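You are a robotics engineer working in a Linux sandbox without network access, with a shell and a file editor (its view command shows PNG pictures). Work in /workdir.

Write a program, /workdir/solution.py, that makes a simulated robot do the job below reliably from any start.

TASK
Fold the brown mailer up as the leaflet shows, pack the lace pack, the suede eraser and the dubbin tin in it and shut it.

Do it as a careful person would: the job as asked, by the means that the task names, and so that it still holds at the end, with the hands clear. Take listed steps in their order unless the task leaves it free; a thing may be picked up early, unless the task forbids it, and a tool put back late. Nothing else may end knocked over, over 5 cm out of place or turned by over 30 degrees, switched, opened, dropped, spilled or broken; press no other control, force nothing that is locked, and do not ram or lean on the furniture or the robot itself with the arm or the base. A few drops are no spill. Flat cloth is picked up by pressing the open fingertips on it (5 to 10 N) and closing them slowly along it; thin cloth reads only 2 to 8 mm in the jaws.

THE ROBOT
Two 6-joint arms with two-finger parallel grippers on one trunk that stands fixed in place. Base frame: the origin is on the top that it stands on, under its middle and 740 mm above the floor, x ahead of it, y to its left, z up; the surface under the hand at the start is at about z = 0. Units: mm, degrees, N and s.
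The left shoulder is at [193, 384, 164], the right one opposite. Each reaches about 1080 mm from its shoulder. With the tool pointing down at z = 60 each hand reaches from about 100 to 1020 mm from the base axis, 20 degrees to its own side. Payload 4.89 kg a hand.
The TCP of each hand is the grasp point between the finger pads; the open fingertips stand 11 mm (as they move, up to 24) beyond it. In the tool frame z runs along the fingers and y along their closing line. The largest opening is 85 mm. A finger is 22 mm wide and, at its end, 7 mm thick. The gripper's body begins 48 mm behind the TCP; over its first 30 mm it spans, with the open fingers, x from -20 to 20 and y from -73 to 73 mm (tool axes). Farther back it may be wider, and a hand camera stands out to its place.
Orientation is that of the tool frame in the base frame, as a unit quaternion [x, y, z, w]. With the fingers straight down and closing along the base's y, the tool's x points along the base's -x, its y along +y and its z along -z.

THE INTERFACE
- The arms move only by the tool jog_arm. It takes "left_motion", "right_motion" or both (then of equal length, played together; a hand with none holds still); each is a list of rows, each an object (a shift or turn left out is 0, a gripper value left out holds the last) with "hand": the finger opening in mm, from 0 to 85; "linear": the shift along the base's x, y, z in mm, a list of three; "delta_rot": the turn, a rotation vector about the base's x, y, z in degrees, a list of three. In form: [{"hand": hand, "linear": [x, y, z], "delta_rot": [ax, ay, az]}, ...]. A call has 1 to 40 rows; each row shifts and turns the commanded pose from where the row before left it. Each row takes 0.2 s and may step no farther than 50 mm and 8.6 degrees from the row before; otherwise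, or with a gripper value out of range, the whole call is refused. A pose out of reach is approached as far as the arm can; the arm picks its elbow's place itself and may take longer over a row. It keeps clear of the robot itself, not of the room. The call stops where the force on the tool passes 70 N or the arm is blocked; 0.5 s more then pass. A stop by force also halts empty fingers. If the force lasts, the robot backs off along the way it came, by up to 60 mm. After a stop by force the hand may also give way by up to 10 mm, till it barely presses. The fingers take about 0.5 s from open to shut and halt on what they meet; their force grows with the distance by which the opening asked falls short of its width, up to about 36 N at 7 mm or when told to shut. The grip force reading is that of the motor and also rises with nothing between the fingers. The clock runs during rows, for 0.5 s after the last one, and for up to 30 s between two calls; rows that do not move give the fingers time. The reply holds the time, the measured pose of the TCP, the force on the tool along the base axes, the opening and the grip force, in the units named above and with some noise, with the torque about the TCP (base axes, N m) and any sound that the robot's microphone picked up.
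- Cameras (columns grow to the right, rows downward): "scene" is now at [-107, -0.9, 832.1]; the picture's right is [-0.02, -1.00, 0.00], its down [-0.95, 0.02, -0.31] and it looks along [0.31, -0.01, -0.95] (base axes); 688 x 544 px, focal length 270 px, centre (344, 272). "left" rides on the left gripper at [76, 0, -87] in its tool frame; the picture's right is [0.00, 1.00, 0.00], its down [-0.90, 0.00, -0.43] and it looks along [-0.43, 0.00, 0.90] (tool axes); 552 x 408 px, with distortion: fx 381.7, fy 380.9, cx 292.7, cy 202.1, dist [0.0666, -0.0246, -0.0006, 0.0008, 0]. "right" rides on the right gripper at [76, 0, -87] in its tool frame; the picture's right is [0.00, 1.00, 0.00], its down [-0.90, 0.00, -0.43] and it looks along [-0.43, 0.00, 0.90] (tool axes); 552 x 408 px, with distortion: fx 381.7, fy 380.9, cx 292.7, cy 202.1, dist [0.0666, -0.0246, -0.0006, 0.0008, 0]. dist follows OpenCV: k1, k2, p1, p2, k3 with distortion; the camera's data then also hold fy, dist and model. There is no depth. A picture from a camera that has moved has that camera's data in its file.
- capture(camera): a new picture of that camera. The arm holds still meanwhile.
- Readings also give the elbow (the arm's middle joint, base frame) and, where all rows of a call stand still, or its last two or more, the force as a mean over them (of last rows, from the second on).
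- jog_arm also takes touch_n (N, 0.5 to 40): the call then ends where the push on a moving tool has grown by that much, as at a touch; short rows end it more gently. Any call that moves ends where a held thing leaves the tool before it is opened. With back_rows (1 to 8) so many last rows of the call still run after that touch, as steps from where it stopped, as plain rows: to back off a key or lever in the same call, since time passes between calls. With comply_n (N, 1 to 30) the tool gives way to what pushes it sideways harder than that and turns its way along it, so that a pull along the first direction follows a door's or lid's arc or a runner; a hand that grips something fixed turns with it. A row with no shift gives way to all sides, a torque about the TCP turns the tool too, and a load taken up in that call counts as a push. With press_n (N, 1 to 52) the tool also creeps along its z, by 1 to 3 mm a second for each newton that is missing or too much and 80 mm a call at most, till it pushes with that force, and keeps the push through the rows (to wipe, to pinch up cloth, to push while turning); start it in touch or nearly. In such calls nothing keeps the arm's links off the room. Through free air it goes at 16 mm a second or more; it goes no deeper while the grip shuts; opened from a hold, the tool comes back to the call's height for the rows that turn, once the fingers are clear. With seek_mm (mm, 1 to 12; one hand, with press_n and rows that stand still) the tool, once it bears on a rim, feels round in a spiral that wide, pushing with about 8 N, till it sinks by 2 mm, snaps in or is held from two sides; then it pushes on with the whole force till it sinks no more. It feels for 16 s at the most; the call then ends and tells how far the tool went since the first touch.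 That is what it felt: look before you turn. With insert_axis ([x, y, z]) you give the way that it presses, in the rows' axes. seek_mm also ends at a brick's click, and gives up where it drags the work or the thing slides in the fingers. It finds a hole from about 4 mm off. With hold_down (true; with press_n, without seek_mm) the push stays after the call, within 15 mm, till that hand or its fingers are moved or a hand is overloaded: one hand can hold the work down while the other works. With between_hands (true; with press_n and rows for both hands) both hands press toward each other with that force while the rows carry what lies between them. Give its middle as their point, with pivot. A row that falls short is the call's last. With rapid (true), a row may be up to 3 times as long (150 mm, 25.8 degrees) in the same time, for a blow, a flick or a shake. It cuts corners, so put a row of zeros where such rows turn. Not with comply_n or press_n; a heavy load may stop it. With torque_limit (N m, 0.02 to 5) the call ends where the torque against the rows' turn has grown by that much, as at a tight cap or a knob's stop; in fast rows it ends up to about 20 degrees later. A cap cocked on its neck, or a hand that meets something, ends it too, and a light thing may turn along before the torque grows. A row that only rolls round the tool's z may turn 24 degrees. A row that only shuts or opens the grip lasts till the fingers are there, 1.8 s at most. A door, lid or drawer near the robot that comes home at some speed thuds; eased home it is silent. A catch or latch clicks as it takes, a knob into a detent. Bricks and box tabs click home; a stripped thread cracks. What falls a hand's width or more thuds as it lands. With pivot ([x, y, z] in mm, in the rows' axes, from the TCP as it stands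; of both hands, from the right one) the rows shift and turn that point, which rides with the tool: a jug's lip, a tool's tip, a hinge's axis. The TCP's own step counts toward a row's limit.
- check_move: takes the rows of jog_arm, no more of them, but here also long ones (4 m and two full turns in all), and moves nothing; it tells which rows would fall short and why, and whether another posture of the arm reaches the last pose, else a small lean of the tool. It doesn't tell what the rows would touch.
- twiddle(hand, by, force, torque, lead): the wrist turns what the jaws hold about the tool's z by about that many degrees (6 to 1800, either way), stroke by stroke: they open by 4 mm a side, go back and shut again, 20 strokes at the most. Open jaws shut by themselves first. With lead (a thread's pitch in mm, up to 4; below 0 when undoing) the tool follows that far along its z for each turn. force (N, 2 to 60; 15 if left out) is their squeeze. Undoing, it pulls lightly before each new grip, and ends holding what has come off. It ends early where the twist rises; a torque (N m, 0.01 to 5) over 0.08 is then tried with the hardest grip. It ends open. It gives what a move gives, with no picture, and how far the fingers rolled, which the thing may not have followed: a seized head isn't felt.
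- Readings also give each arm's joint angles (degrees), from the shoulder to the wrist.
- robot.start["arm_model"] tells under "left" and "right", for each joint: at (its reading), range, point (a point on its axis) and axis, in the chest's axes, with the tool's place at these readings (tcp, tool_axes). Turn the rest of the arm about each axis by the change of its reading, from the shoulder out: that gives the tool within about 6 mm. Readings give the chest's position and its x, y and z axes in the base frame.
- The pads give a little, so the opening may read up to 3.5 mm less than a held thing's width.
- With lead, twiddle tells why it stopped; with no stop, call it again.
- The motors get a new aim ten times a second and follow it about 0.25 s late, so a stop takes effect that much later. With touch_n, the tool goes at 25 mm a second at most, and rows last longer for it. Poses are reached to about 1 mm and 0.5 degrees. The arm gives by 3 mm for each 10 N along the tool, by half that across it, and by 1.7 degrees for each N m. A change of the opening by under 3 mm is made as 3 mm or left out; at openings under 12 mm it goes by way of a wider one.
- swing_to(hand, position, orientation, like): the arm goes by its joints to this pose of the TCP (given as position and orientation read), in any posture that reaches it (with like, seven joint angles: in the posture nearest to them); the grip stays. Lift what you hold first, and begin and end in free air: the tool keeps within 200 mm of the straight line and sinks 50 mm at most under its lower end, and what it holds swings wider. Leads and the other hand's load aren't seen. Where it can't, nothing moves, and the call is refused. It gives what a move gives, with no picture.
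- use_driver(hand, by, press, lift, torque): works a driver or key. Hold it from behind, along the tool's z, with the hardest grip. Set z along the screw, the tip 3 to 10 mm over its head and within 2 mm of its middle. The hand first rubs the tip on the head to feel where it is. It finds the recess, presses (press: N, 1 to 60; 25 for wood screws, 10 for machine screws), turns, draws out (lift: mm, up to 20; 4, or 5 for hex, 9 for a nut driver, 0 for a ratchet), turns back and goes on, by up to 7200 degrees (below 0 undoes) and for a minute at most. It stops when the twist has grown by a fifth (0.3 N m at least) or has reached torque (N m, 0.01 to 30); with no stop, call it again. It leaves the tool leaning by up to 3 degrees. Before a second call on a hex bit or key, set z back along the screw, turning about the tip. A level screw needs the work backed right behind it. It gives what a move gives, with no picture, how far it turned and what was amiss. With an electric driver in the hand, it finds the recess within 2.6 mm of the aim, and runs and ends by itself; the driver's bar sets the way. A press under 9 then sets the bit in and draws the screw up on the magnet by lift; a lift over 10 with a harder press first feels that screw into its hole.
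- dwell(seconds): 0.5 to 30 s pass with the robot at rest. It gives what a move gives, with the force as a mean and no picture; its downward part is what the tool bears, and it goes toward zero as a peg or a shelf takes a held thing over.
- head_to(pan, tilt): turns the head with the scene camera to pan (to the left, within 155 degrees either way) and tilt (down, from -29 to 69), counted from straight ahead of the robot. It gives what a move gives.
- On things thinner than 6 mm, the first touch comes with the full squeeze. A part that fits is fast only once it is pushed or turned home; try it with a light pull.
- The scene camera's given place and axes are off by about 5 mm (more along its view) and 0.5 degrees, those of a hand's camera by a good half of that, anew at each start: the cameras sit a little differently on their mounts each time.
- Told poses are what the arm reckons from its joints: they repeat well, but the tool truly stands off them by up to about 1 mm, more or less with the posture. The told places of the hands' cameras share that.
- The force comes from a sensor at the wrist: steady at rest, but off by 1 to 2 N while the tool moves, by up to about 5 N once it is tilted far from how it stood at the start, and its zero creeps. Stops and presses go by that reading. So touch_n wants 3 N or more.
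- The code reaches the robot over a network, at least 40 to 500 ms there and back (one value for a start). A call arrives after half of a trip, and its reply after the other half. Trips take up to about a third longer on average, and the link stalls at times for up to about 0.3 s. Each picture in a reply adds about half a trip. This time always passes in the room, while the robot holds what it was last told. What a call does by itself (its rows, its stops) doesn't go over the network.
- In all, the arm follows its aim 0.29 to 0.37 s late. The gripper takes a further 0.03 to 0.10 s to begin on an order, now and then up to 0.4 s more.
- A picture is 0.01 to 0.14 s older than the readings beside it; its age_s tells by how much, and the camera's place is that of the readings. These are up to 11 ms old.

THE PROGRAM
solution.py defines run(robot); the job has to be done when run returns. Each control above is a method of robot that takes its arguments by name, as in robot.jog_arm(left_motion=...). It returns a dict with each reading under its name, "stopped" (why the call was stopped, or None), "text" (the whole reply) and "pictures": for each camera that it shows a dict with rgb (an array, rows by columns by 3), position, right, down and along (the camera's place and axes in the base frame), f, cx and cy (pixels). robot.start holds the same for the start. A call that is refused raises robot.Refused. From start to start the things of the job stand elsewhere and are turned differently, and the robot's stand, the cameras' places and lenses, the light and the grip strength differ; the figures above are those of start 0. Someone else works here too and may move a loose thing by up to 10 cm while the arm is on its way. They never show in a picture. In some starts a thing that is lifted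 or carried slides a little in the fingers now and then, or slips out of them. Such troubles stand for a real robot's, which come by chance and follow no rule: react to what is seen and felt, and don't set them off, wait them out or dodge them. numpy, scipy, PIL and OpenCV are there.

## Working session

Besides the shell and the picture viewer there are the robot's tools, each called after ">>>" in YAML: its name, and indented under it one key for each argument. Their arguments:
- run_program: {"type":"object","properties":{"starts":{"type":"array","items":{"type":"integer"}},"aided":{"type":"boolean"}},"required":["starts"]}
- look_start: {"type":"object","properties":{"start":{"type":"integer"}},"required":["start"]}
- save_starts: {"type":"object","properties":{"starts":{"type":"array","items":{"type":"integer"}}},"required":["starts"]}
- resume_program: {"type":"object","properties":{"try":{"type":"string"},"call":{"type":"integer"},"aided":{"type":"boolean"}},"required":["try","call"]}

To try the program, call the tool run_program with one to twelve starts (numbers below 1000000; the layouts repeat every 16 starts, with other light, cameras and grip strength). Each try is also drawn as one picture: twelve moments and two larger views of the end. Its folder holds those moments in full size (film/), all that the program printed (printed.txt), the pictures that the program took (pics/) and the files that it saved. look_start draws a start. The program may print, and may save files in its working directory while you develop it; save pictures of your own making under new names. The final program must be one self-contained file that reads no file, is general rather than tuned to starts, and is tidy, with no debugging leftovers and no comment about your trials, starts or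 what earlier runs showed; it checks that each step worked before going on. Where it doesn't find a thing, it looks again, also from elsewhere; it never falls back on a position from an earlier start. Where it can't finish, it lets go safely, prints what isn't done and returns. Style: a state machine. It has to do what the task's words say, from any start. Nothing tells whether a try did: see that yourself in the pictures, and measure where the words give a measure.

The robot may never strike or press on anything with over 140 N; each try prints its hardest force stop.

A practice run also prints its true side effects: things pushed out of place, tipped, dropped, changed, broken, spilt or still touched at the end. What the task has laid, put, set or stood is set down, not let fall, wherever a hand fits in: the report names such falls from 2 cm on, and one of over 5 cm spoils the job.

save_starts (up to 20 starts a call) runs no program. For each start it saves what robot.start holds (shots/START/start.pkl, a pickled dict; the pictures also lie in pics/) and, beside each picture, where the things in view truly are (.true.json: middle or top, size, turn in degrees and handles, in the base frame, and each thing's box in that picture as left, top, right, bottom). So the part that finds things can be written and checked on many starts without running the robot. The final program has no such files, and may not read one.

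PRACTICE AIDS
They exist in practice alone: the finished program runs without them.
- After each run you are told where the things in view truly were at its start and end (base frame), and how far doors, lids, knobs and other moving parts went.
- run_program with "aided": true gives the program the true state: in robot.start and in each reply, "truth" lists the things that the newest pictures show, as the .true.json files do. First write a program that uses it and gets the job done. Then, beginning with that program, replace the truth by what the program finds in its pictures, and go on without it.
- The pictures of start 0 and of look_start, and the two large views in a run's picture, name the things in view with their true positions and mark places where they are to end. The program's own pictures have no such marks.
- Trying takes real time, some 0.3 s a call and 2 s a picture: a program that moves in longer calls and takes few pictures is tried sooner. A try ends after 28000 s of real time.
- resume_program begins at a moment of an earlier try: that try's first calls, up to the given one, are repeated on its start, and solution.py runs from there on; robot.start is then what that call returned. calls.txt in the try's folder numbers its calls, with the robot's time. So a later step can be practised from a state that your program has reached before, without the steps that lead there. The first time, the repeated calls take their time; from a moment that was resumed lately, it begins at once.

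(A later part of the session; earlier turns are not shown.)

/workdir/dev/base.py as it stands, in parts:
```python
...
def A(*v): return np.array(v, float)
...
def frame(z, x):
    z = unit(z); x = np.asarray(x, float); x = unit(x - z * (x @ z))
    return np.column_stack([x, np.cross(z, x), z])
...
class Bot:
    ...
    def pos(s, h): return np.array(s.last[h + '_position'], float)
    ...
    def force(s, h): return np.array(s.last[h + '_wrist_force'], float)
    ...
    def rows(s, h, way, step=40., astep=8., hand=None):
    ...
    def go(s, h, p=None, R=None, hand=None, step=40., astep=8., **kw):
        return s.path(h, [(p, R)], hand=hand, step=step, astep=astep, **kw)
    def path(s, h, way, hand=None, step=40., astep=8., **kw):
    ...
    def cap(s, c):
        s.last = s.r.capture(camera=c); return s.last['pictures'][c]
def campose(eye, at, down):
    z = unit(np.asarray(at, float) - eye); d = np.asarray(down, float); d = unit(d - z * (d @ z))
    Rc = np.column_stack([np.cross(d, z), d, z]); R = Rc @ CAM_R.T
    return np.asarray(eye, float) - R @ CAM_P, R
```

```bash
cd /workdir; ls runs/003_start0 runs/003_start0/*; cat runs/003_start0/calls.txt | cut -c1-200 | head -30; head -c 3000 runs/003_start0/printed.txt; cat > dev/mont.py <<'EOF'
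import sys
from PIL import Image, ImageDraw
def mont(files, out, cols=3, scale=1.0, rot=False):
    ims=[Image.open(f).convert('RGB') for f in files]
    if rot: ims=[i.rotate(180) for i in ims]
    ims=[i.resize((int(i.width*scale),int(i.height*scale)),Image.LANCZOS) for i in ims]
    w=max(i.width for i in ims); h=max(i.height for i in ims)
    W=Image.new('RGB',(w*min(cols,len(ims)),h*((len(ims)+cols-1)//cols)))
    for k,i in enumerate(ims):
        ImageDraw.Draw(i).text((3,3),files[k].split('/')[-1],fill=(255,0,0))
        W.paste(i,((k%cols)*w,(k//cols)*h))
    W.save(out)
if __name__=='__main__':
    out=sys.argv[1]; cols=int(sys.argv[2]); scale=float(sys.argv[3]); fs=sys.argv[4:]
    r = fs[0]=='rot'
    mont(fs[1:] if r else fs,out,cols,scale,r)
EOF
```

```text
runs/003_start0/calls.txt
runs/003_start0/film.png
runs/003_start0/printed.txt
runs/003_start0/solution.py

runs/003_start0:
calls.txt
film
film.png
pics
printed.txt
solution.py

runs/003_start0/film:
00_0s.png
01_0s.png
02_6s.png
03_6s.png
04_6s.png
05_12s.png
06_12s.png
07_17s.png
08_17s.png
09_17s.png
10_21s.png
11_21s.png

runs/003_start0/pics:
000_left.json
000_left.png
000_right.json
000_right.png
000_scene.json
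000_scene.png
002_right.json
002_right.png
004_right.json
004_right.png
007_right.json
007_right.png
009_right.json
009_right.png
011_right.json
011_right.png
014_right.json
014_right.png
016_right.json
016_right.png
018_right.json
018_right.png
021_right.json
021_right.png
023_right.json
023_right.png
025_right.json
025_right.png
1 1.5 s jog_arm
2 1.6 s capture
3 3.6 s jog_arm
4 3.7 s capture
5 5.5 s jog_arm
6 5.6 s capture
7 7.2 s jog_arm
8 7.2 s capture
9 9.1 s jog_arm
10 9.2 s capture
11 11.7 s jog_arm
12 11.8 s capture
13 14.0 s jog_arm
14 14.1 s capture
15 15.7 s jog_arm
16 15.8 s capture
17 17.4 s jog_arm
18 17.5 s capture
19 19.3 s jog_arm
20 19.4 s capture
21 21.2 s jog_arm
22 21.3 s capture
time_s: 0.0
left_position: [290.8, 756.0, 232.9]
left_orientation: [0.001, 1.0, -0.001, 0.0]
left_wrist_force: [0.0, 0.0, 0.0]
left_torque: [0.0, 0.0, 0.0]
left_opening: 85.1
left_grasp_force: 0.0
left_joint angles: [-74.7, -12.6, 0.0, 118.0, 105.3, 90.0, -74.8]
left_elbow: [42.1, 328.9, 578.9]
right_position: [383.2, 63.6, 291.0]
right_orientation: [0.0, 1.0, 0.0, 0.0]
right_wrist_force: [0.0, 0.0, 0.0]
right_torque: [0.0, 0.0, 0.0]
right_opening: 85.1
right_grasp_force: 0.0
right_joint angles: [42.9, 10.5, 0.0, 86.7, 97.1, 90.0, 42.9]
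right_elbow: [112.3, -362.1, 582.1]
chest position: [-0.2, -0.2, 163.9]
chest axes: [[1.0, 0.0, 0.0], [0.0, 1.0, 0.0], [0.0, 0.0, 1.0]]
head pan, tilt: [-1.0, 71.7]
[{"name": "brown mailer", "centre": [152.0, -126.0, 2.0], "size": [176.0, 103.0, 3.0], "yaw": -92.0, "tilt": 0, "foot_top_z": [0.0, 3.0]}, {"name": "lace pack", "centre": [188.0, 274.0, 12.0], "size": [90.0, 32.0, 17.0], "yaw": -89.0, "tilt": 0, "foot_top_z": [4.0, 21.0]}, {"name": "brown mailer inside", "top": [156.0, -126.0, 3.0], "size": [132.0, 76.0], "yaw": -92.0}, {"name": "suede eraser", "centre": [132.0, 271.0, 12.0], "size": [68.0, 29.0, 17.0], "yaw": -84.0, "tilt": 0, "foot_top_z": [4.0, 21.0]}, {"name": "dubbin tin", "centre": [64.0, 267.0, 13.0], "size": [54.0, 54.0, 17.0], "yaw": -87.0, "tilt": 0, "foot_top_z": [4.0, 21.0]}, {"name": "mailer leaflet", "centre": [542.0, -4.0, 133.0], "size": [420.0, 193.0, 265.0], "yaw": -85.0, "tilt": 0, "foot_top_z": [0.0, 265.0]}, {"name": "brown mailer left lid wing", "centre": [332.0, -29.0, 2.0], "handles": [[342.0, 1.0, 2.0]], "moves": "turns", "axis": [1.0, -0.04, 0.0], "pivot": [330.0, -56.0, 2.0], "now": 0.0, "shut_open": [90.0, 0.0]}, {"name": "brown mailer left back ear", "centre": [244.0, -22.0, 2.0], "handles": [[241.0, -5.0, 2.0]], "moves": "turns", "axis": [1.0, -0.04, 0.0], "pivot": [246.0, -45.0, 2.0], "now": 0.0, "shut_open": [90.0, 0.0]}, {"name": "orange t-shirt", "centre": [351.0, 300.0, 30.0], "corners": [[258.0, 395.0, 15.0], [341.0, 194.0, 13.0], [464.0, 263.0, 6.0], [352.0, 400.0, 9.0]], "top_z": 88.0, "own_corners": [[274.0, 321.0, 2.0], [340.0, 271.0, 4.0], [339.0, 214.0, 1.0], [296.0, 389.0, 1.0]], "li
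time_s: 1.5
left_position: [290.8, 756.0, 232.8]
left_orientation: [0.001, 1.0, -0.001, 0.0]
left_wrist_force: [-0.1, 0.1, 0.0]
left_torque: [-0.01, -0.01, 0.0]
left_opening: 85.1
left_grasp_force: 0.1
left_joint angles: [-74.7, -12.6, 0.0, 118.0, 105.3, 90.0, -74.8]
left_elbow: [42.1, 328.9, 578.9]
right_position: [340.6, -21.4, 310.1]
right_orientation: [-0.043, 0.974, 0.012, 0.222]
right_wrist_force: [0.1, 1.2, 0.7]
right_torque: [-0.17, 0.06, -0.11]
right_opening: 85.1
right_grasp_force: 0.0
right_joint angles: [47.2, -9.7, 0.0, 112.8, 122.9, 106.7, 39.2]
right_elbow: [5.9, -467.9, 583.0]
right joints allow a turn about the tool's z of: [130.0, -210.0]
chest position: [-0.2, -0.2, 163.9]
chest axes: [[1.0, -0.0001, 0.0], [0.0001, 1.0, 0.0], [0.0, 0.0, 1.0]]
head pan, tilt: [-1
```

```bash
cd /workdir; P=runs/003_start0/pics; python3 dev/mont.py tmp/a.png 2 1.8 rot $P/004_right.png $P/007_right.png $P/011_right.png $P/009_right.png; python3 dev/mont.py tmp/b.png 1 2.5 rot $P/002_right.png;  python3 dev/mont.py tmp/c.png 3 1.2 rot $P/014_right.png $P/016_right.png $P/018_right.png $P/021_right.png $P/023_right.png $P/025_right.png
```

```text
(no output)
```

View /workdir/tmp/b.png

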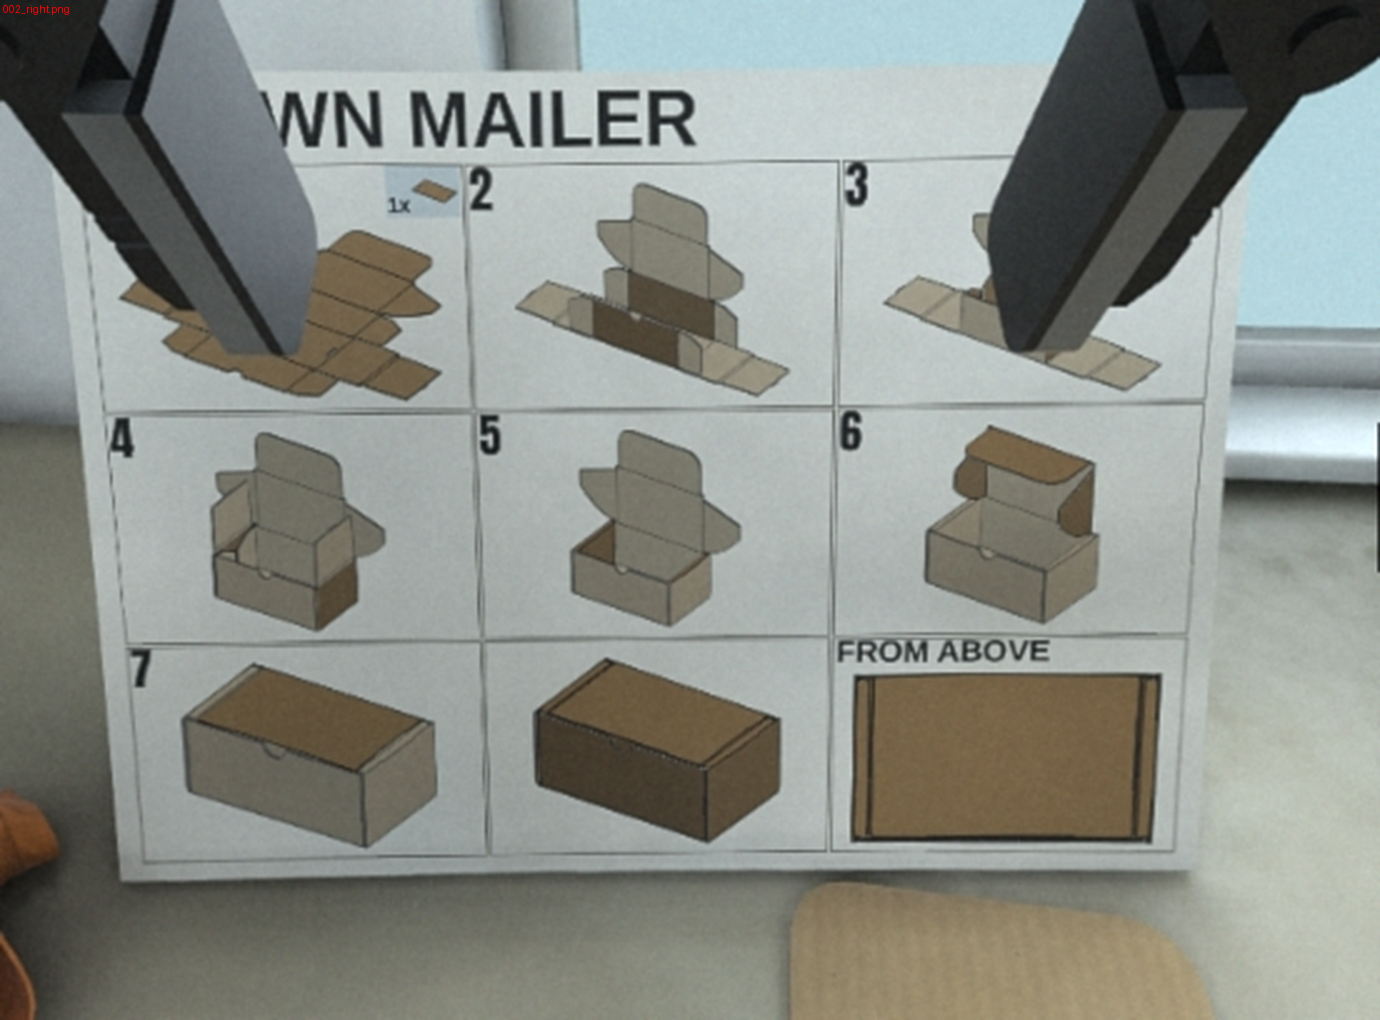

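View /workdir/tmp/a.png

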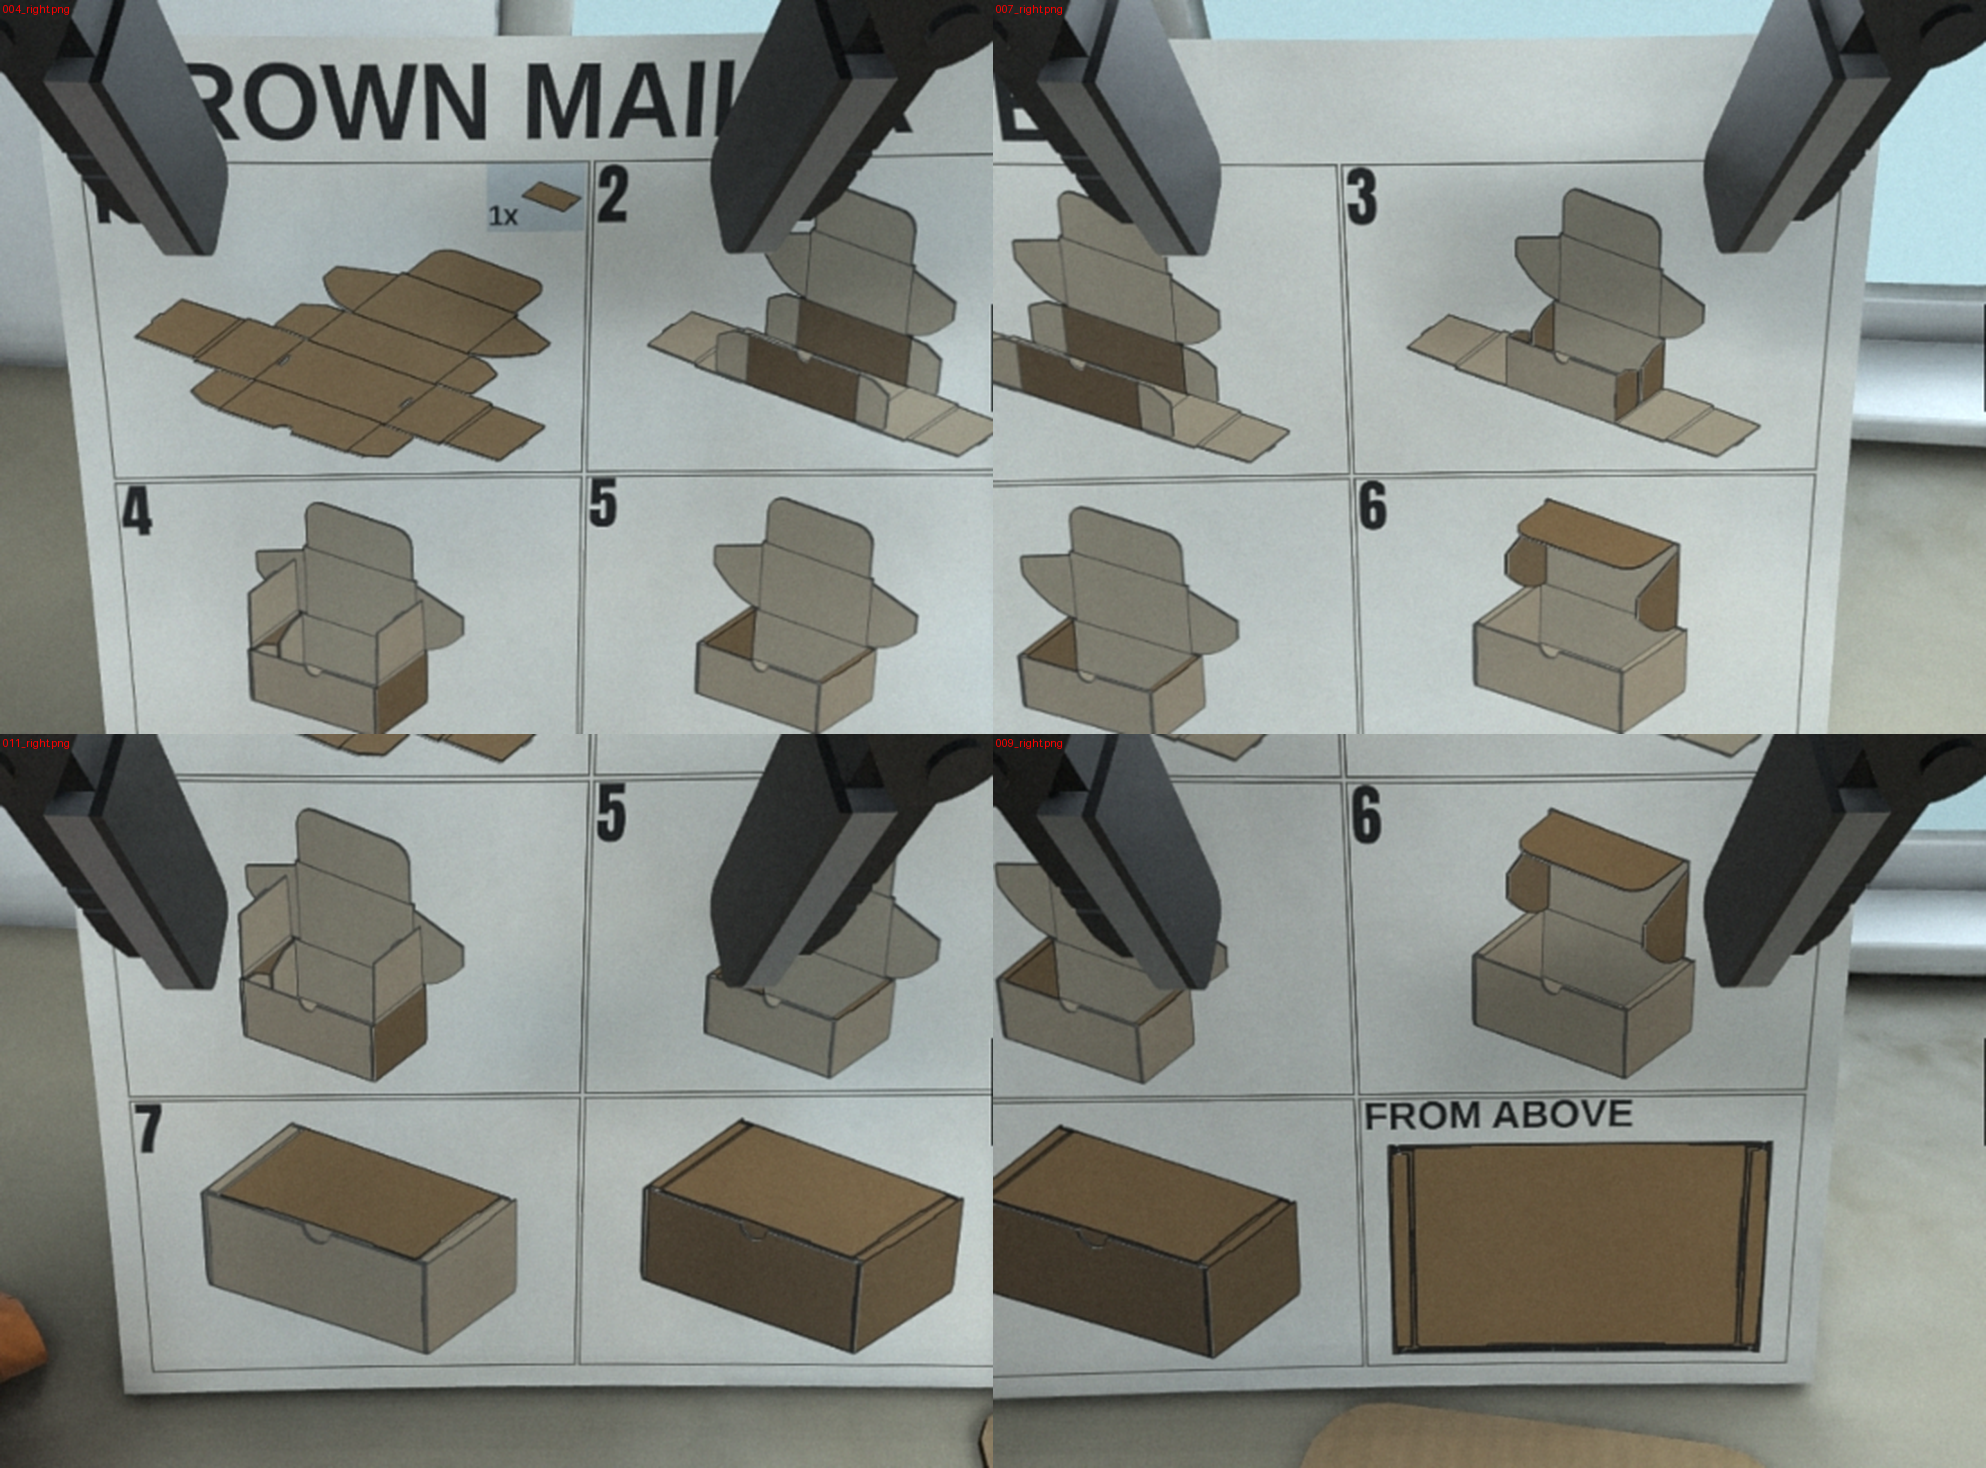

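View /workdir/tmp/c.png

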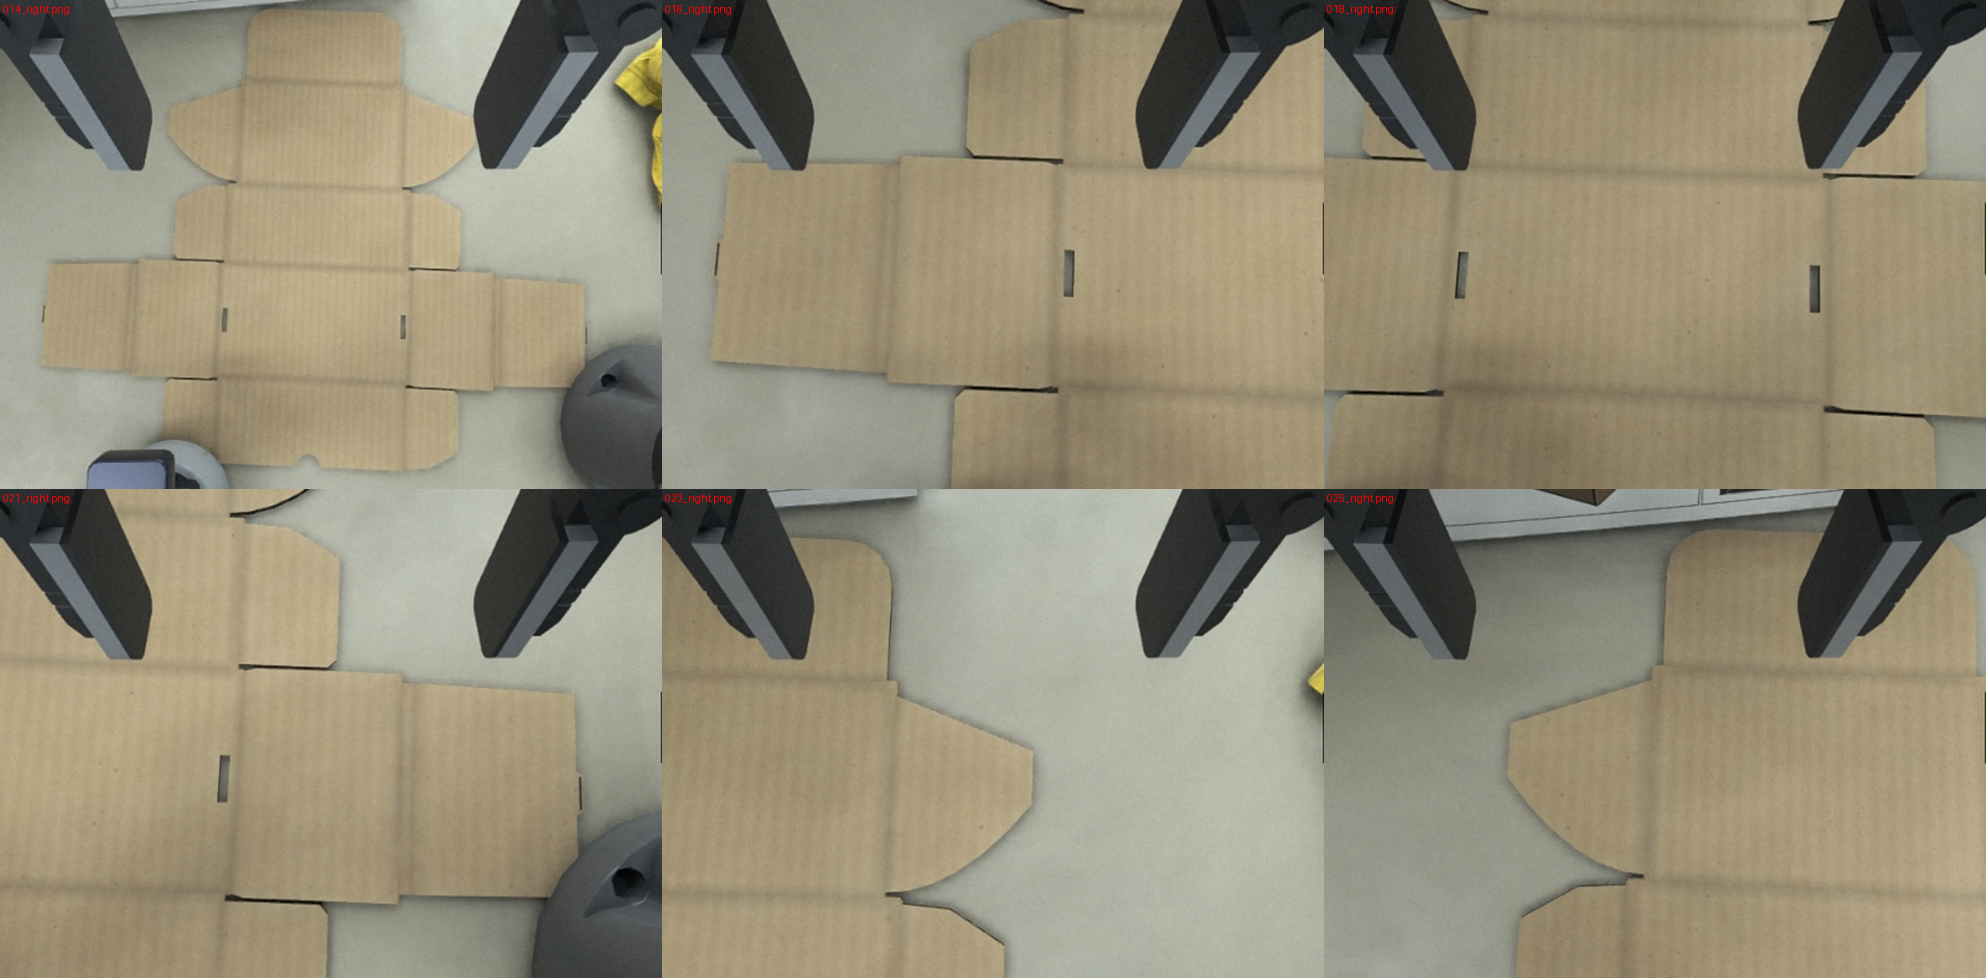

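```bash
cd /workdir; cat > dev/tools.py <<'EOF'
import numpy as np, cv2, json, glob
from PIL import Image
def load(f):
    d=json.load(open(f.replace('.png','.json'))); d['rgb']=np.array(Image.open(f).convert('RGB')); return d
def project(pic,P):
    d=np.asarray(P,float)-np.asarray(pic['position'])
    z=d@np.asarray(pic['along']); x=d@np.asarray(pic['right'])/z; y=d@np.asarray(pic['down'])/z
    if pic.get('dist') is not None:
        k1,k2,p1,p2,k3=pic['dist']; r=x*x+y*y; r=np.minimum(r,1.6); g=1+r*(k1+r*(k2+r*k3))
        x,y=x*g+2*p1*x*y+p2*(r+2*x*x), y*g+p1*(r+2*y*y)+2*p2*x*y
    return np.stack([pic['cx']+pic['f']*x, pic['cy']+pic.get('fy',pic['f'])*y],-1)
def ortho(pic,c,yaw,ur,vr,s,z):
    # u to the right of the picture, v up
    a=np.radians(yaw); U=np.array([np.cos(a),np.sin(a),0]); V=np.array([-np.sin(a),np.cos(a),0])
    u=np.arange(ur[0],ur[1],1/s); v=np.arange(vr[1],vr[0],-1/s)
    P=np.array([c[0],c[1],z])+u[None,:,None]*U+v[:,None,None]*V
    q=project(pic,P).astype(np.float32)
    return cv2.remap(pic['rgb'],q[...,0],q[...,1],cv2.INTER_CUBIC)
def grid(im,ur,vr,s,st=10):
    im=im.copy(); o=im.copy()
    for u in range(int(np.ceil(ur[0]/st))*st,int(ur[1]),st):
        x=int(round((u-ur[0])*s)); cv2.line(o,(x,0),(x,im.shape[0]),(0,0,255) if u%50 else (255,0,0),1)
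    for v in range(int(np.ceil(vr[0]/st))*st,int(vr[1]),st):
        y=int(round((vr[1]-v)*s)); cv2.line(o,(0,y),(im.shape[1],y),(0,0,255) if v%50 else (255,0,0),1)
    im=cv2.addWeighted(im,.8,o,.2,0)
    for u in range(int(np.ceil(ur[0]/50))*50,int(ur[1]),50): cv2.putText(im,str(u),(int((u-ur[0])*s),12),0,.45,(255,0,0))
    for v in range(int(np.ceil(vr[0]/50))*50,int(vr[1]),50): cv2.putText(im,str(v),(0,int((vr[1]-v)*s)),0,.45,(255,0,0))
    return im
EOF
python3 -c "
import sys; sys.path.insert(0,'dev')
from tools import *
P='runs/003_start0/pics/'
ur=(-260,260); vr=(-140,310)
im=ortho(load(P+'014_right.png'),(152,-126),-92.2,ur,vr,3.5,3)
Image.fromarray(grid(im,ur,vr,3.5)).save('tmp/a.png')
ur=(40,260); vr=(-80,130)
im=ortho(load(P+'021_right.png'),(152,-126),-92.2,ur,vr,5,3)
ur2=(0,170); vr2=(100,310)
im2=ortho(load(P+'023_right.png'),(152,-126),-92.2,ur2,vr2,5,3)
Image.fromarray(np.hstack([grid(im,ur,vr,5),grid(im2,ur2,vr2,5)])).save('tmp/b.png')
"
```

```text
(no output)
```

View /workdir/tmp/a.png

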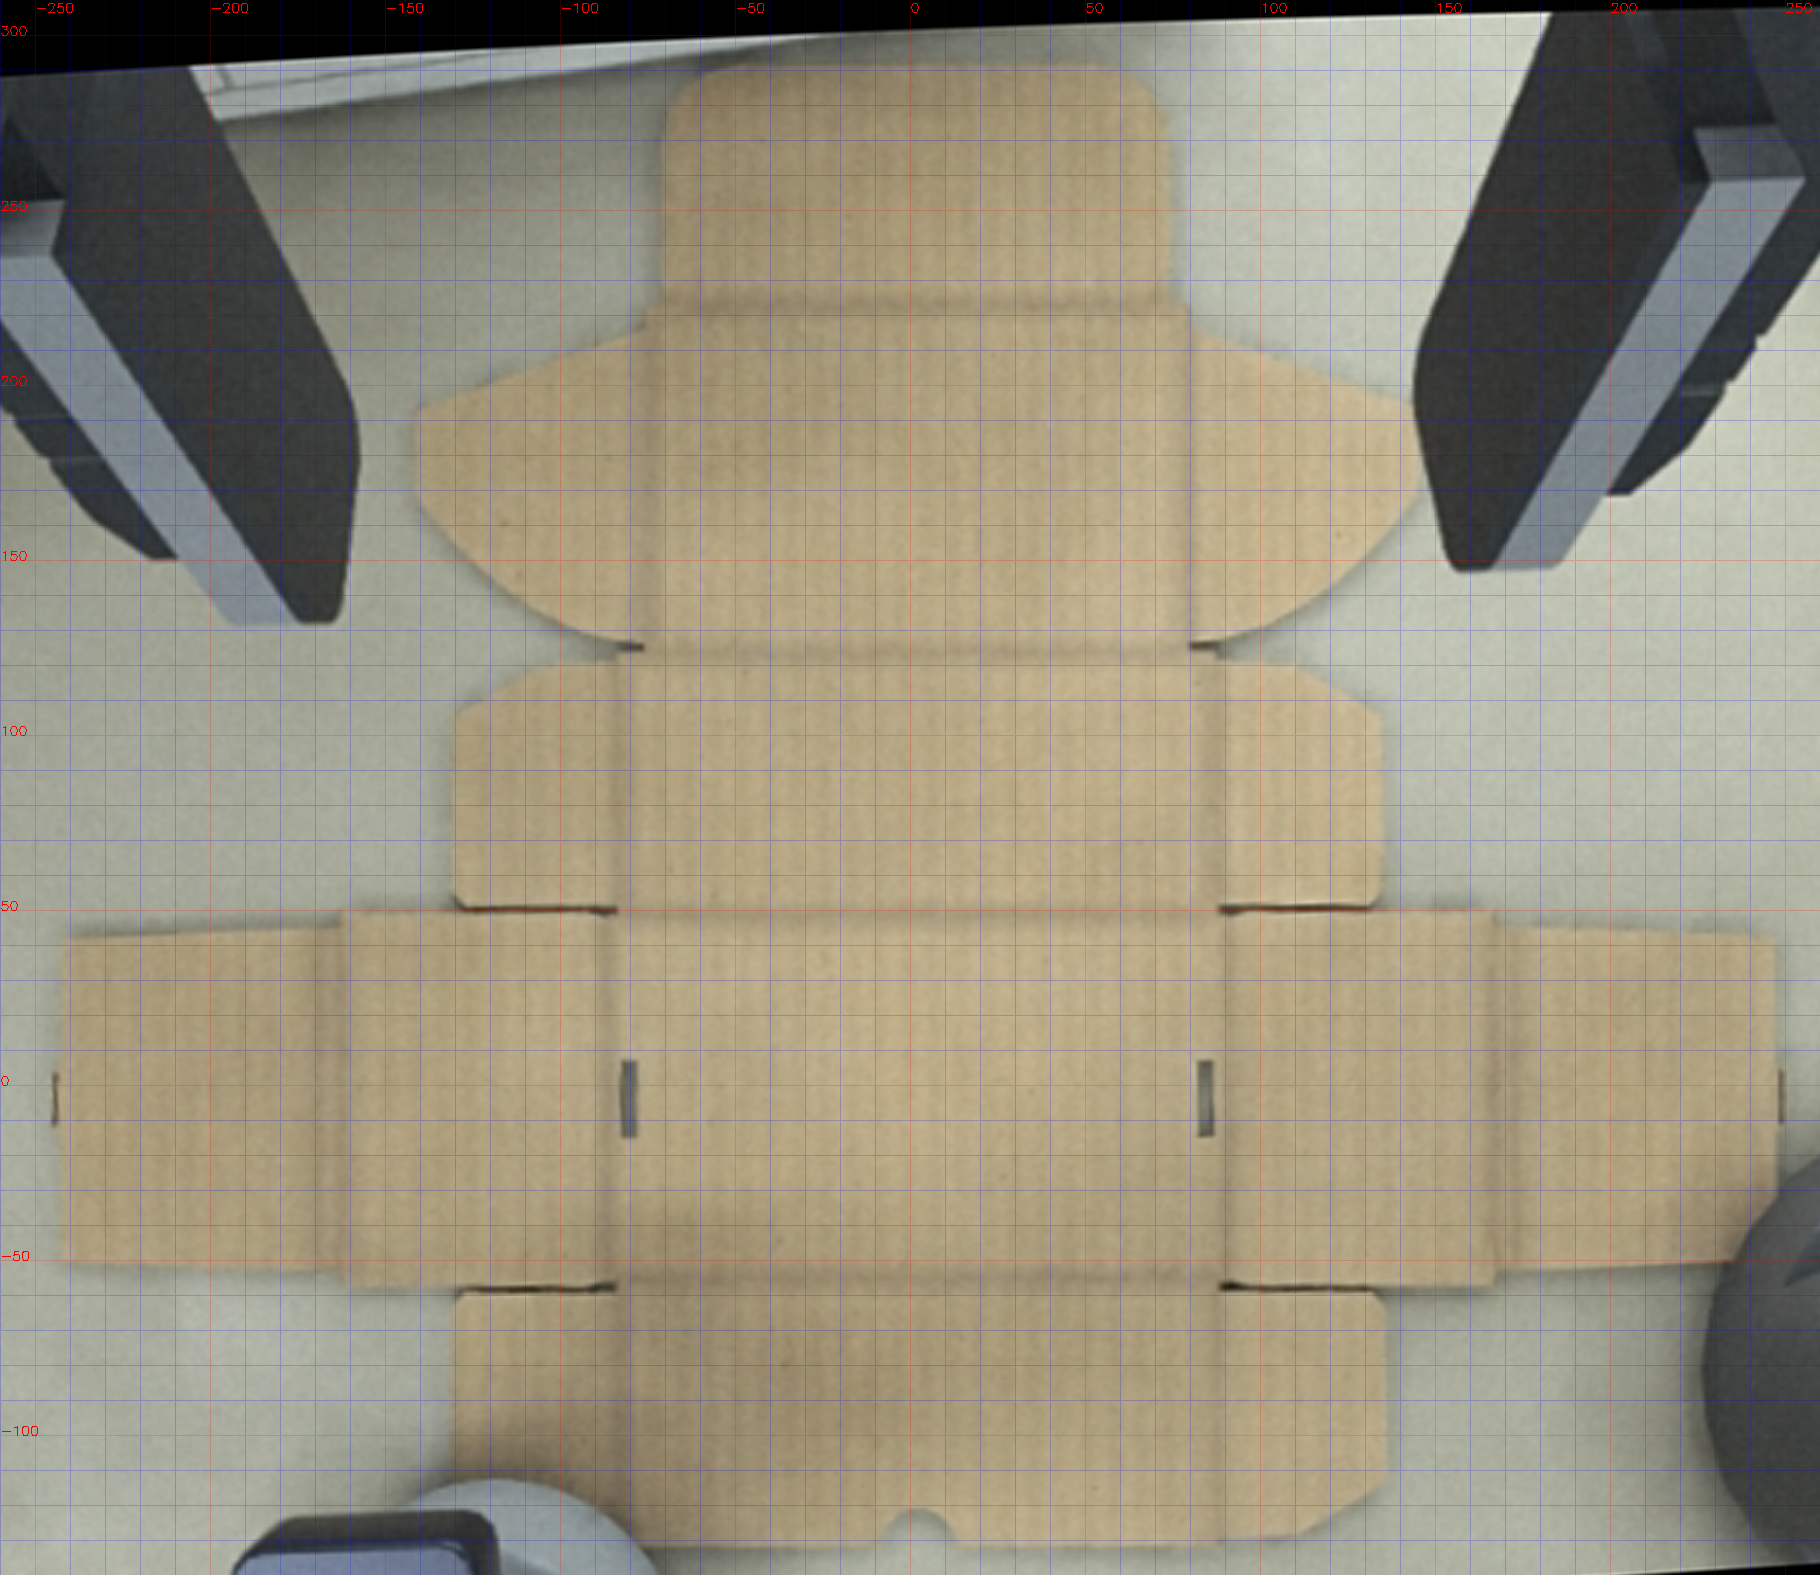

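View /workdir/tmp/b.png

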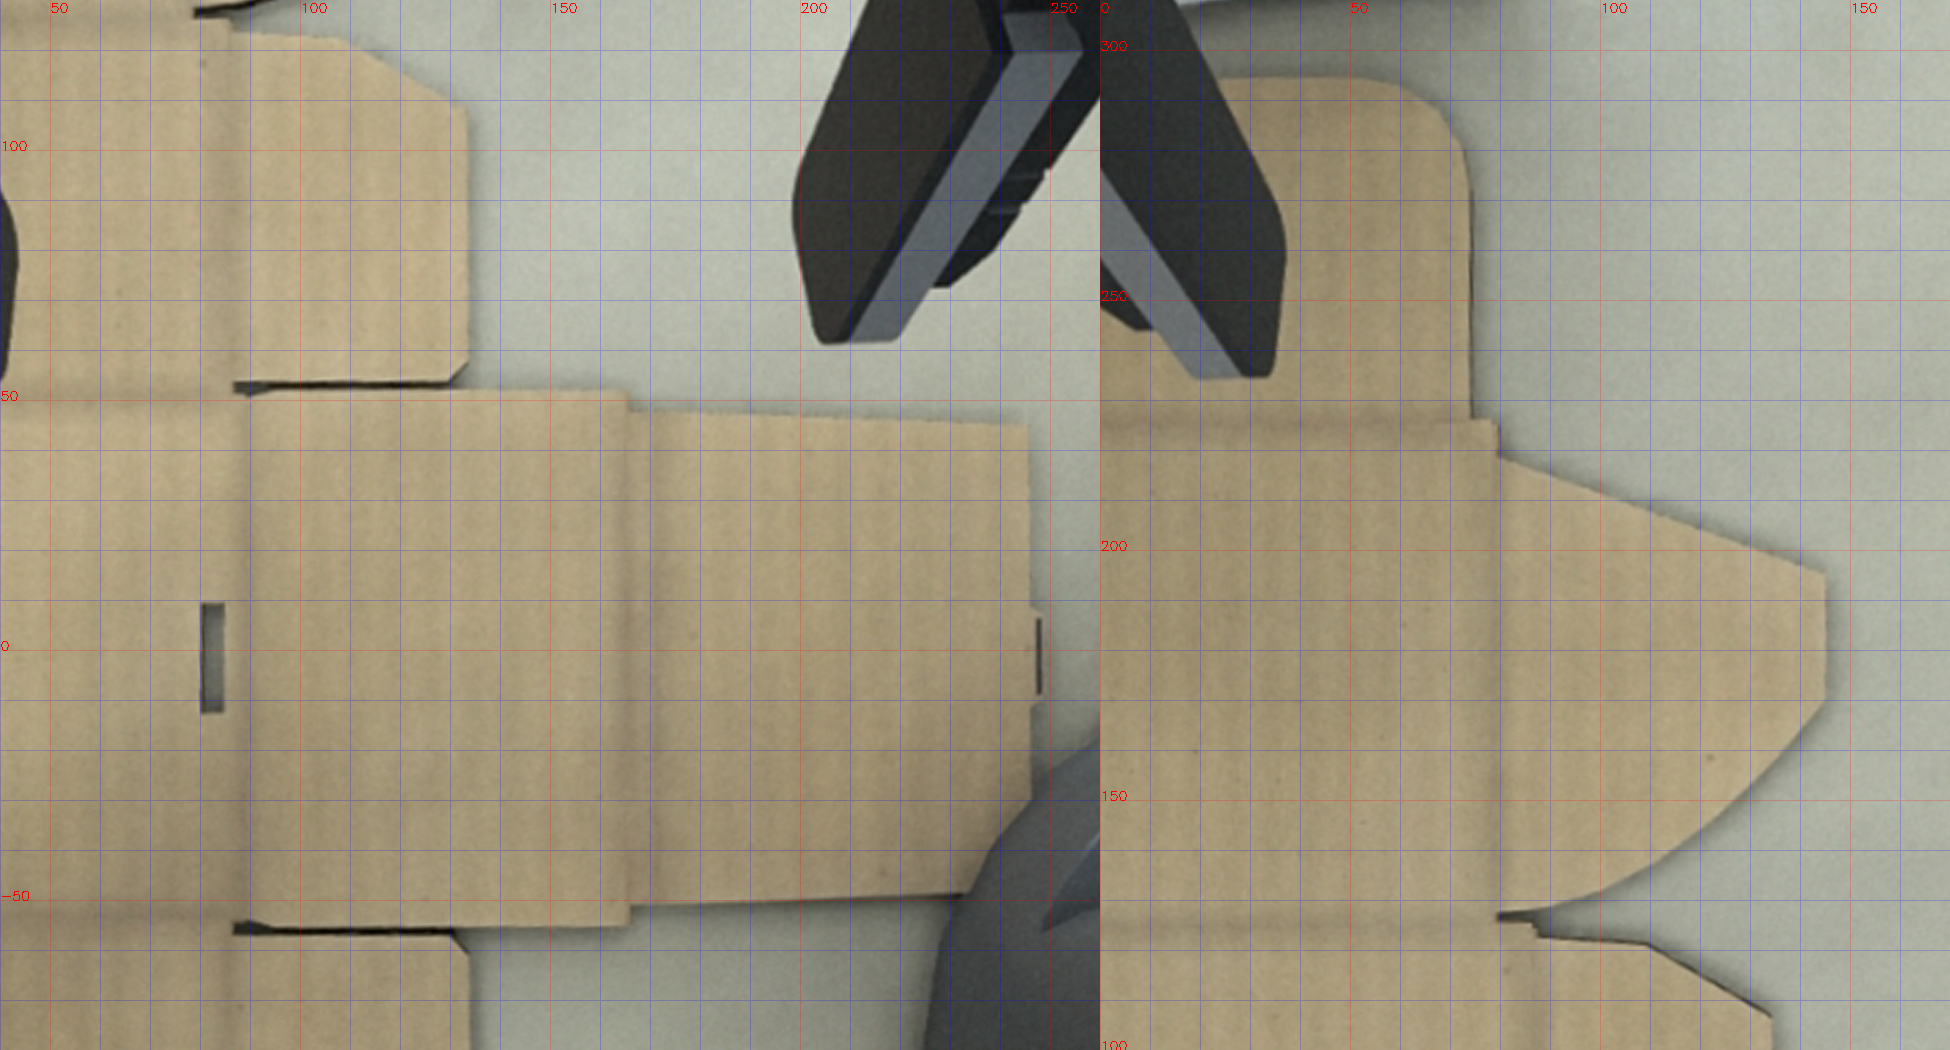

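```bash
cd /workdir; pip list 2>/dev/null | head -40
cat > dev/p2.py <<'EOF'
def down(yaw):  # tool x (camera side) points along yaw
    return frame(A(0,0,-1), A(np.cos(np.radians(yaw)), np.sin(np.radians(yaw)), 0))
def run(robot):
    b = Bot(robot)
    b.go('right', A(250, -100, 200), down(180))
    b.go('left', A(300, 400, 300), down(180))
    p, R = campose(A(250, 200, 260), A(250, -100, 260), A(0,0,-1))
    p, R = campose(A(250, 220, 270), A(250, -100, 270), A(0,0,1))
    print(robot.check_move(left_motion=b.rows('left', [(p, R)])[0])['text'])
    b.go('left', p, R)
    print(b.last['text'])
    for yaw in (180, 90):
        for g in (85, 40, 0):
            b.go('right', None, down(yaw), hand=g)
            robot.dwell(seconds=0.5)
            b.cap('left'); print(yaw, g, b.pos('right'), b.last['right_opening'])
    b.go('right', A(300, 50, 60), down(180), hand=0)
    for g in (0, 10, 20, 40, 60, 85):
        b.go('right', A(300, 100, 34), down(180), hand=g)
        b.go('right', A(300, 100, 5), step=1.0, touch_n=4)
        print(g, b.pos('right'), b.force('right'), b.last['right_opening'], b.last['time_s'])
        r = robot.dwell(seconds=0.5); print('   ', r['right_position'], r['right_wrist_force'])
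    print(b.last['text'])
    b.go('right', A(300, 100, 100))
EOF
cat dev/base.py dev/p2.py > solution.py
```

```text
(no output)
```

>>> run_program:
  starts: [0]

```text
start 0: the program crashed; ended at 11 s after 7 calls; force stops 0; side effects: none; picture: runs/004_start0/film.png
truly, at the start (base frame, mm): brown mailer middle [152.0, -126.0, 2.0], turned -92.0 degrees; lace pack middle [188.0, 274.0, 12.0], turned -89.0 degrees; brown mailer inside top [156.0, -126.0, 3.0], turned -92.0 degrees; suede eraser middle [132.0, 271.0, 12.0], turned -84.0 degrees; dubbin tin middle [64.0, 267.0, 13.0], turned -87.0 degrees; mailer leaflet middle [542.0, -4.0, 133.0], turned -85.0 degrees; brown mailer left lid wing middle [332.0, -29.0, 2.0], turned to 0.0 degrees (shut 90.0, open 0.0); brown mailer left back ear middle [244.0, -22.0, 2.0], turned to 0.0 degrees (shut 90.0, open 0.0); orange t-shirt middle [351.0, 300.0, 30.0], its own corners (two of the hem, then the upper outer ends) [[274.0, 321.0, 2.0], [340.0, 271.0, 4.0], [339.0, 214.0, 1.0], [296.0, 389.0, 1.0]], the middle of its top edge [450.0, 275.0, 9.0], 18% lying open; brown mailer tuck flap middle [412.0, -137.0, 2.0], turned to -0.0 degrees (shut 90.0, open 0.0); brown mailer lid middle [329.0, -133.0, 2.0], turned to -0.0 degrees (shut 90.0, open 0.0); brown mailer left inner wall middle [161.0, 81.0, 2.0], turned to 0.0 degrees (shut 90.0, open 0.0); brown mailer left wall top middle [159.0, 41.0, 2.0], turned to 0.0 degrees (shut 90.0, open 0.0); brown mailer left outer wall middle [158.0, 0.0, 2.0], turned to -0.0 degrees (shut 90.0, open 0.0); brown mailer back wall middle [241.0, -129.0, 2.0], turned to -0.0 degrees (shut 90.0, open 0.0); door middle [664.0, 950.0, 259.0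], turned to 0.0 degrees (shut 0.0, open 100.0)
truly, at the end (base frame, mm): brown mailer middle [152.0, -126.0, 2.0], turned -92.0 degrees; lace pack middle [188.0, 274.0, 12.0], turned -89.0 degrees; brown mailer inside top [156.0, -126.0, 3.0], turned -92.0 degrees; suede eraser middle [132.0, 271.0, 12.0], turned -84.0 degrees; dubbin tin middle [64.0, 267.0, 13.0], turned -87.0 degrees; brown mailer back wall middle [241.0, -129.0, 2.0], turned to -0.0 degrees (shut 90.0, open 0.0); brown mailer left back ear middle [244.0, -22.0, 2.0], turned to 0.0 degrees (shut 90.0, open 0.0); brown mailer lid middle [329.0, -133.0, 2.0], turned to -0.0 degrees (shut 90.0, open 0.0); brown mailer left lid wing middle [332.0, -29.0, 2.0], turned to 0.0 degrees (shut 90.0, open 0.0); brown mailer left outer wall middle [158.0, 0.0, 2.0], turned to -0.0 degrees (shut 90.0, open 0.0); brown mailer right back ear middle [235.0, -237.0, 2.0], turned to 0.0 degrees (shut 90.0, open 0.0); brown mailer right lid wing middle [323.0, -238.0, 2.0], turned to 0.0 degrees (shut 90.0, open 0.0); brown mailer tuck flap middle [412.0, -137.0, 2.0], turned to -0.0 degrees (shut 90.0, open 0.0); brown mailer left wall top middle [159.0, 41.0, 2.0], turned to 0.0 degrees (shut 90.0, open 0.0); brown mailer right outer wall middle [147.0, -251.0, 2.0], turned to -0.0 degrees (shut 90.0, open 0.0); brown mailer front wall middle [64.0, -122.0, 2.0], turned to -0.0 degrees (shut 90.0, open 0.0)
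truly, parts that move: brown mailer left lid wing turns from 90 (shut) to 0 (open) degrees: 0 at the start, 0 to 0 on the way, 0 at the end; brown mailer left back ear turns from 90 (shut) to 0 (open) degrees: 0 at the start, 0 to 0 on the way, 0 at the end; brown mailer tuck flap turns from 90 (shut) to 0 (open) degrees: -0 at the start, -0 to -0 on the way, -0 at the end; brown mailer lid turns from 90 (shut) to 0 (open) degrees: -0 at the start, -0 to -0 on the way, -0 at the end; brown mailer left inner wall turns from 90 (shut) to 0 (open) degrees: 0 at the start, 0 to 0 on the way, 0 at the end; brown mailer left wall top turns from 90 (shut) to 0 (open) degrees: 0 at the start, 0 to 0 on the way, 0 at the end; brown mailer left outer wall turns from 90 (shut) to 0 (open) degrees: -0 at the start, -0 to -0 on the way, -0 at the end; brown mailer back wall turns from 90 (shut) to 0 (open) degrees: -0 at the start, -0 to -0 on the way, -0 at the end
every row is in reach
time_s: 8.3
left_position: [249.4, 108.9, 301.1]
left_orientation: [0.597, 0.599, -0.378, 0.377]
left_wrist_force: [1.0, -3.5, 0.0]
left_torque: [0.14, 0.02, -0.13]
left_opening: 85.1
left_grasp_force: 0.0
left_joint angles: [-13.5, -48.7, 0.0, 138.0, 63.3, 28.6, -119.0]
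left_elbow: [-248.9, 338.8, 445.1]
right_position: [249.9, -100.1, 200.0]
right_orientation: [0.0, 1.0, 0.0, 0.0]
right_wrist_force: [0.7, 1.0, 1.1]
right_torque: [-0.15, 0.11, -0.01]
right_opening: 85.1
right_grasp_force: 0.0
right_joint angles: [38.2, -16.8, 0.0, 126.0, 109.2, 90.0, 38.2]
right_elbow: [-40.9, -491.0, 571.1]
left joints allow a turn about the tool's z of: [50.0, -290.0]
chest position: [-0.2, -0.2, 163.9]
chest axes: [[1.0, -0.0001, 0.0], [0.0001, 1.0, 0.0], [0.0, 0.0, 1.0]]
head pan, tilt: [-1.0, 71.7]
Traceback (most recent call last):
  File "solution.py", line 70, in run
    b.cap('left'); print(yaw, g, b.pos('right'), b.last['right_opening'])
                                 ~~~~~^^^^^^^^^
  File "solution.py", line 19, in pos
    def pos(s, h): return np.array(s.last[h + '_position'], float)
                                   ~~~~~~^^^^^^^^^^^^^^^^^
KeyError: 'right_position'
```

```bash
cd /workdir; sed -i "s/s.last = s.r.capture(camera=c); return s.last\['pictures'\]\[c\]/s.shot = s.r.capture(camera=c); return s.shot['pictures'][c]/" dev/base.py; sed -i "/print(b.last\['text'\])/d" dev/p2.py; cat dev/base.py dev/p2.py > solution.py
```

```text
(no output)
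```

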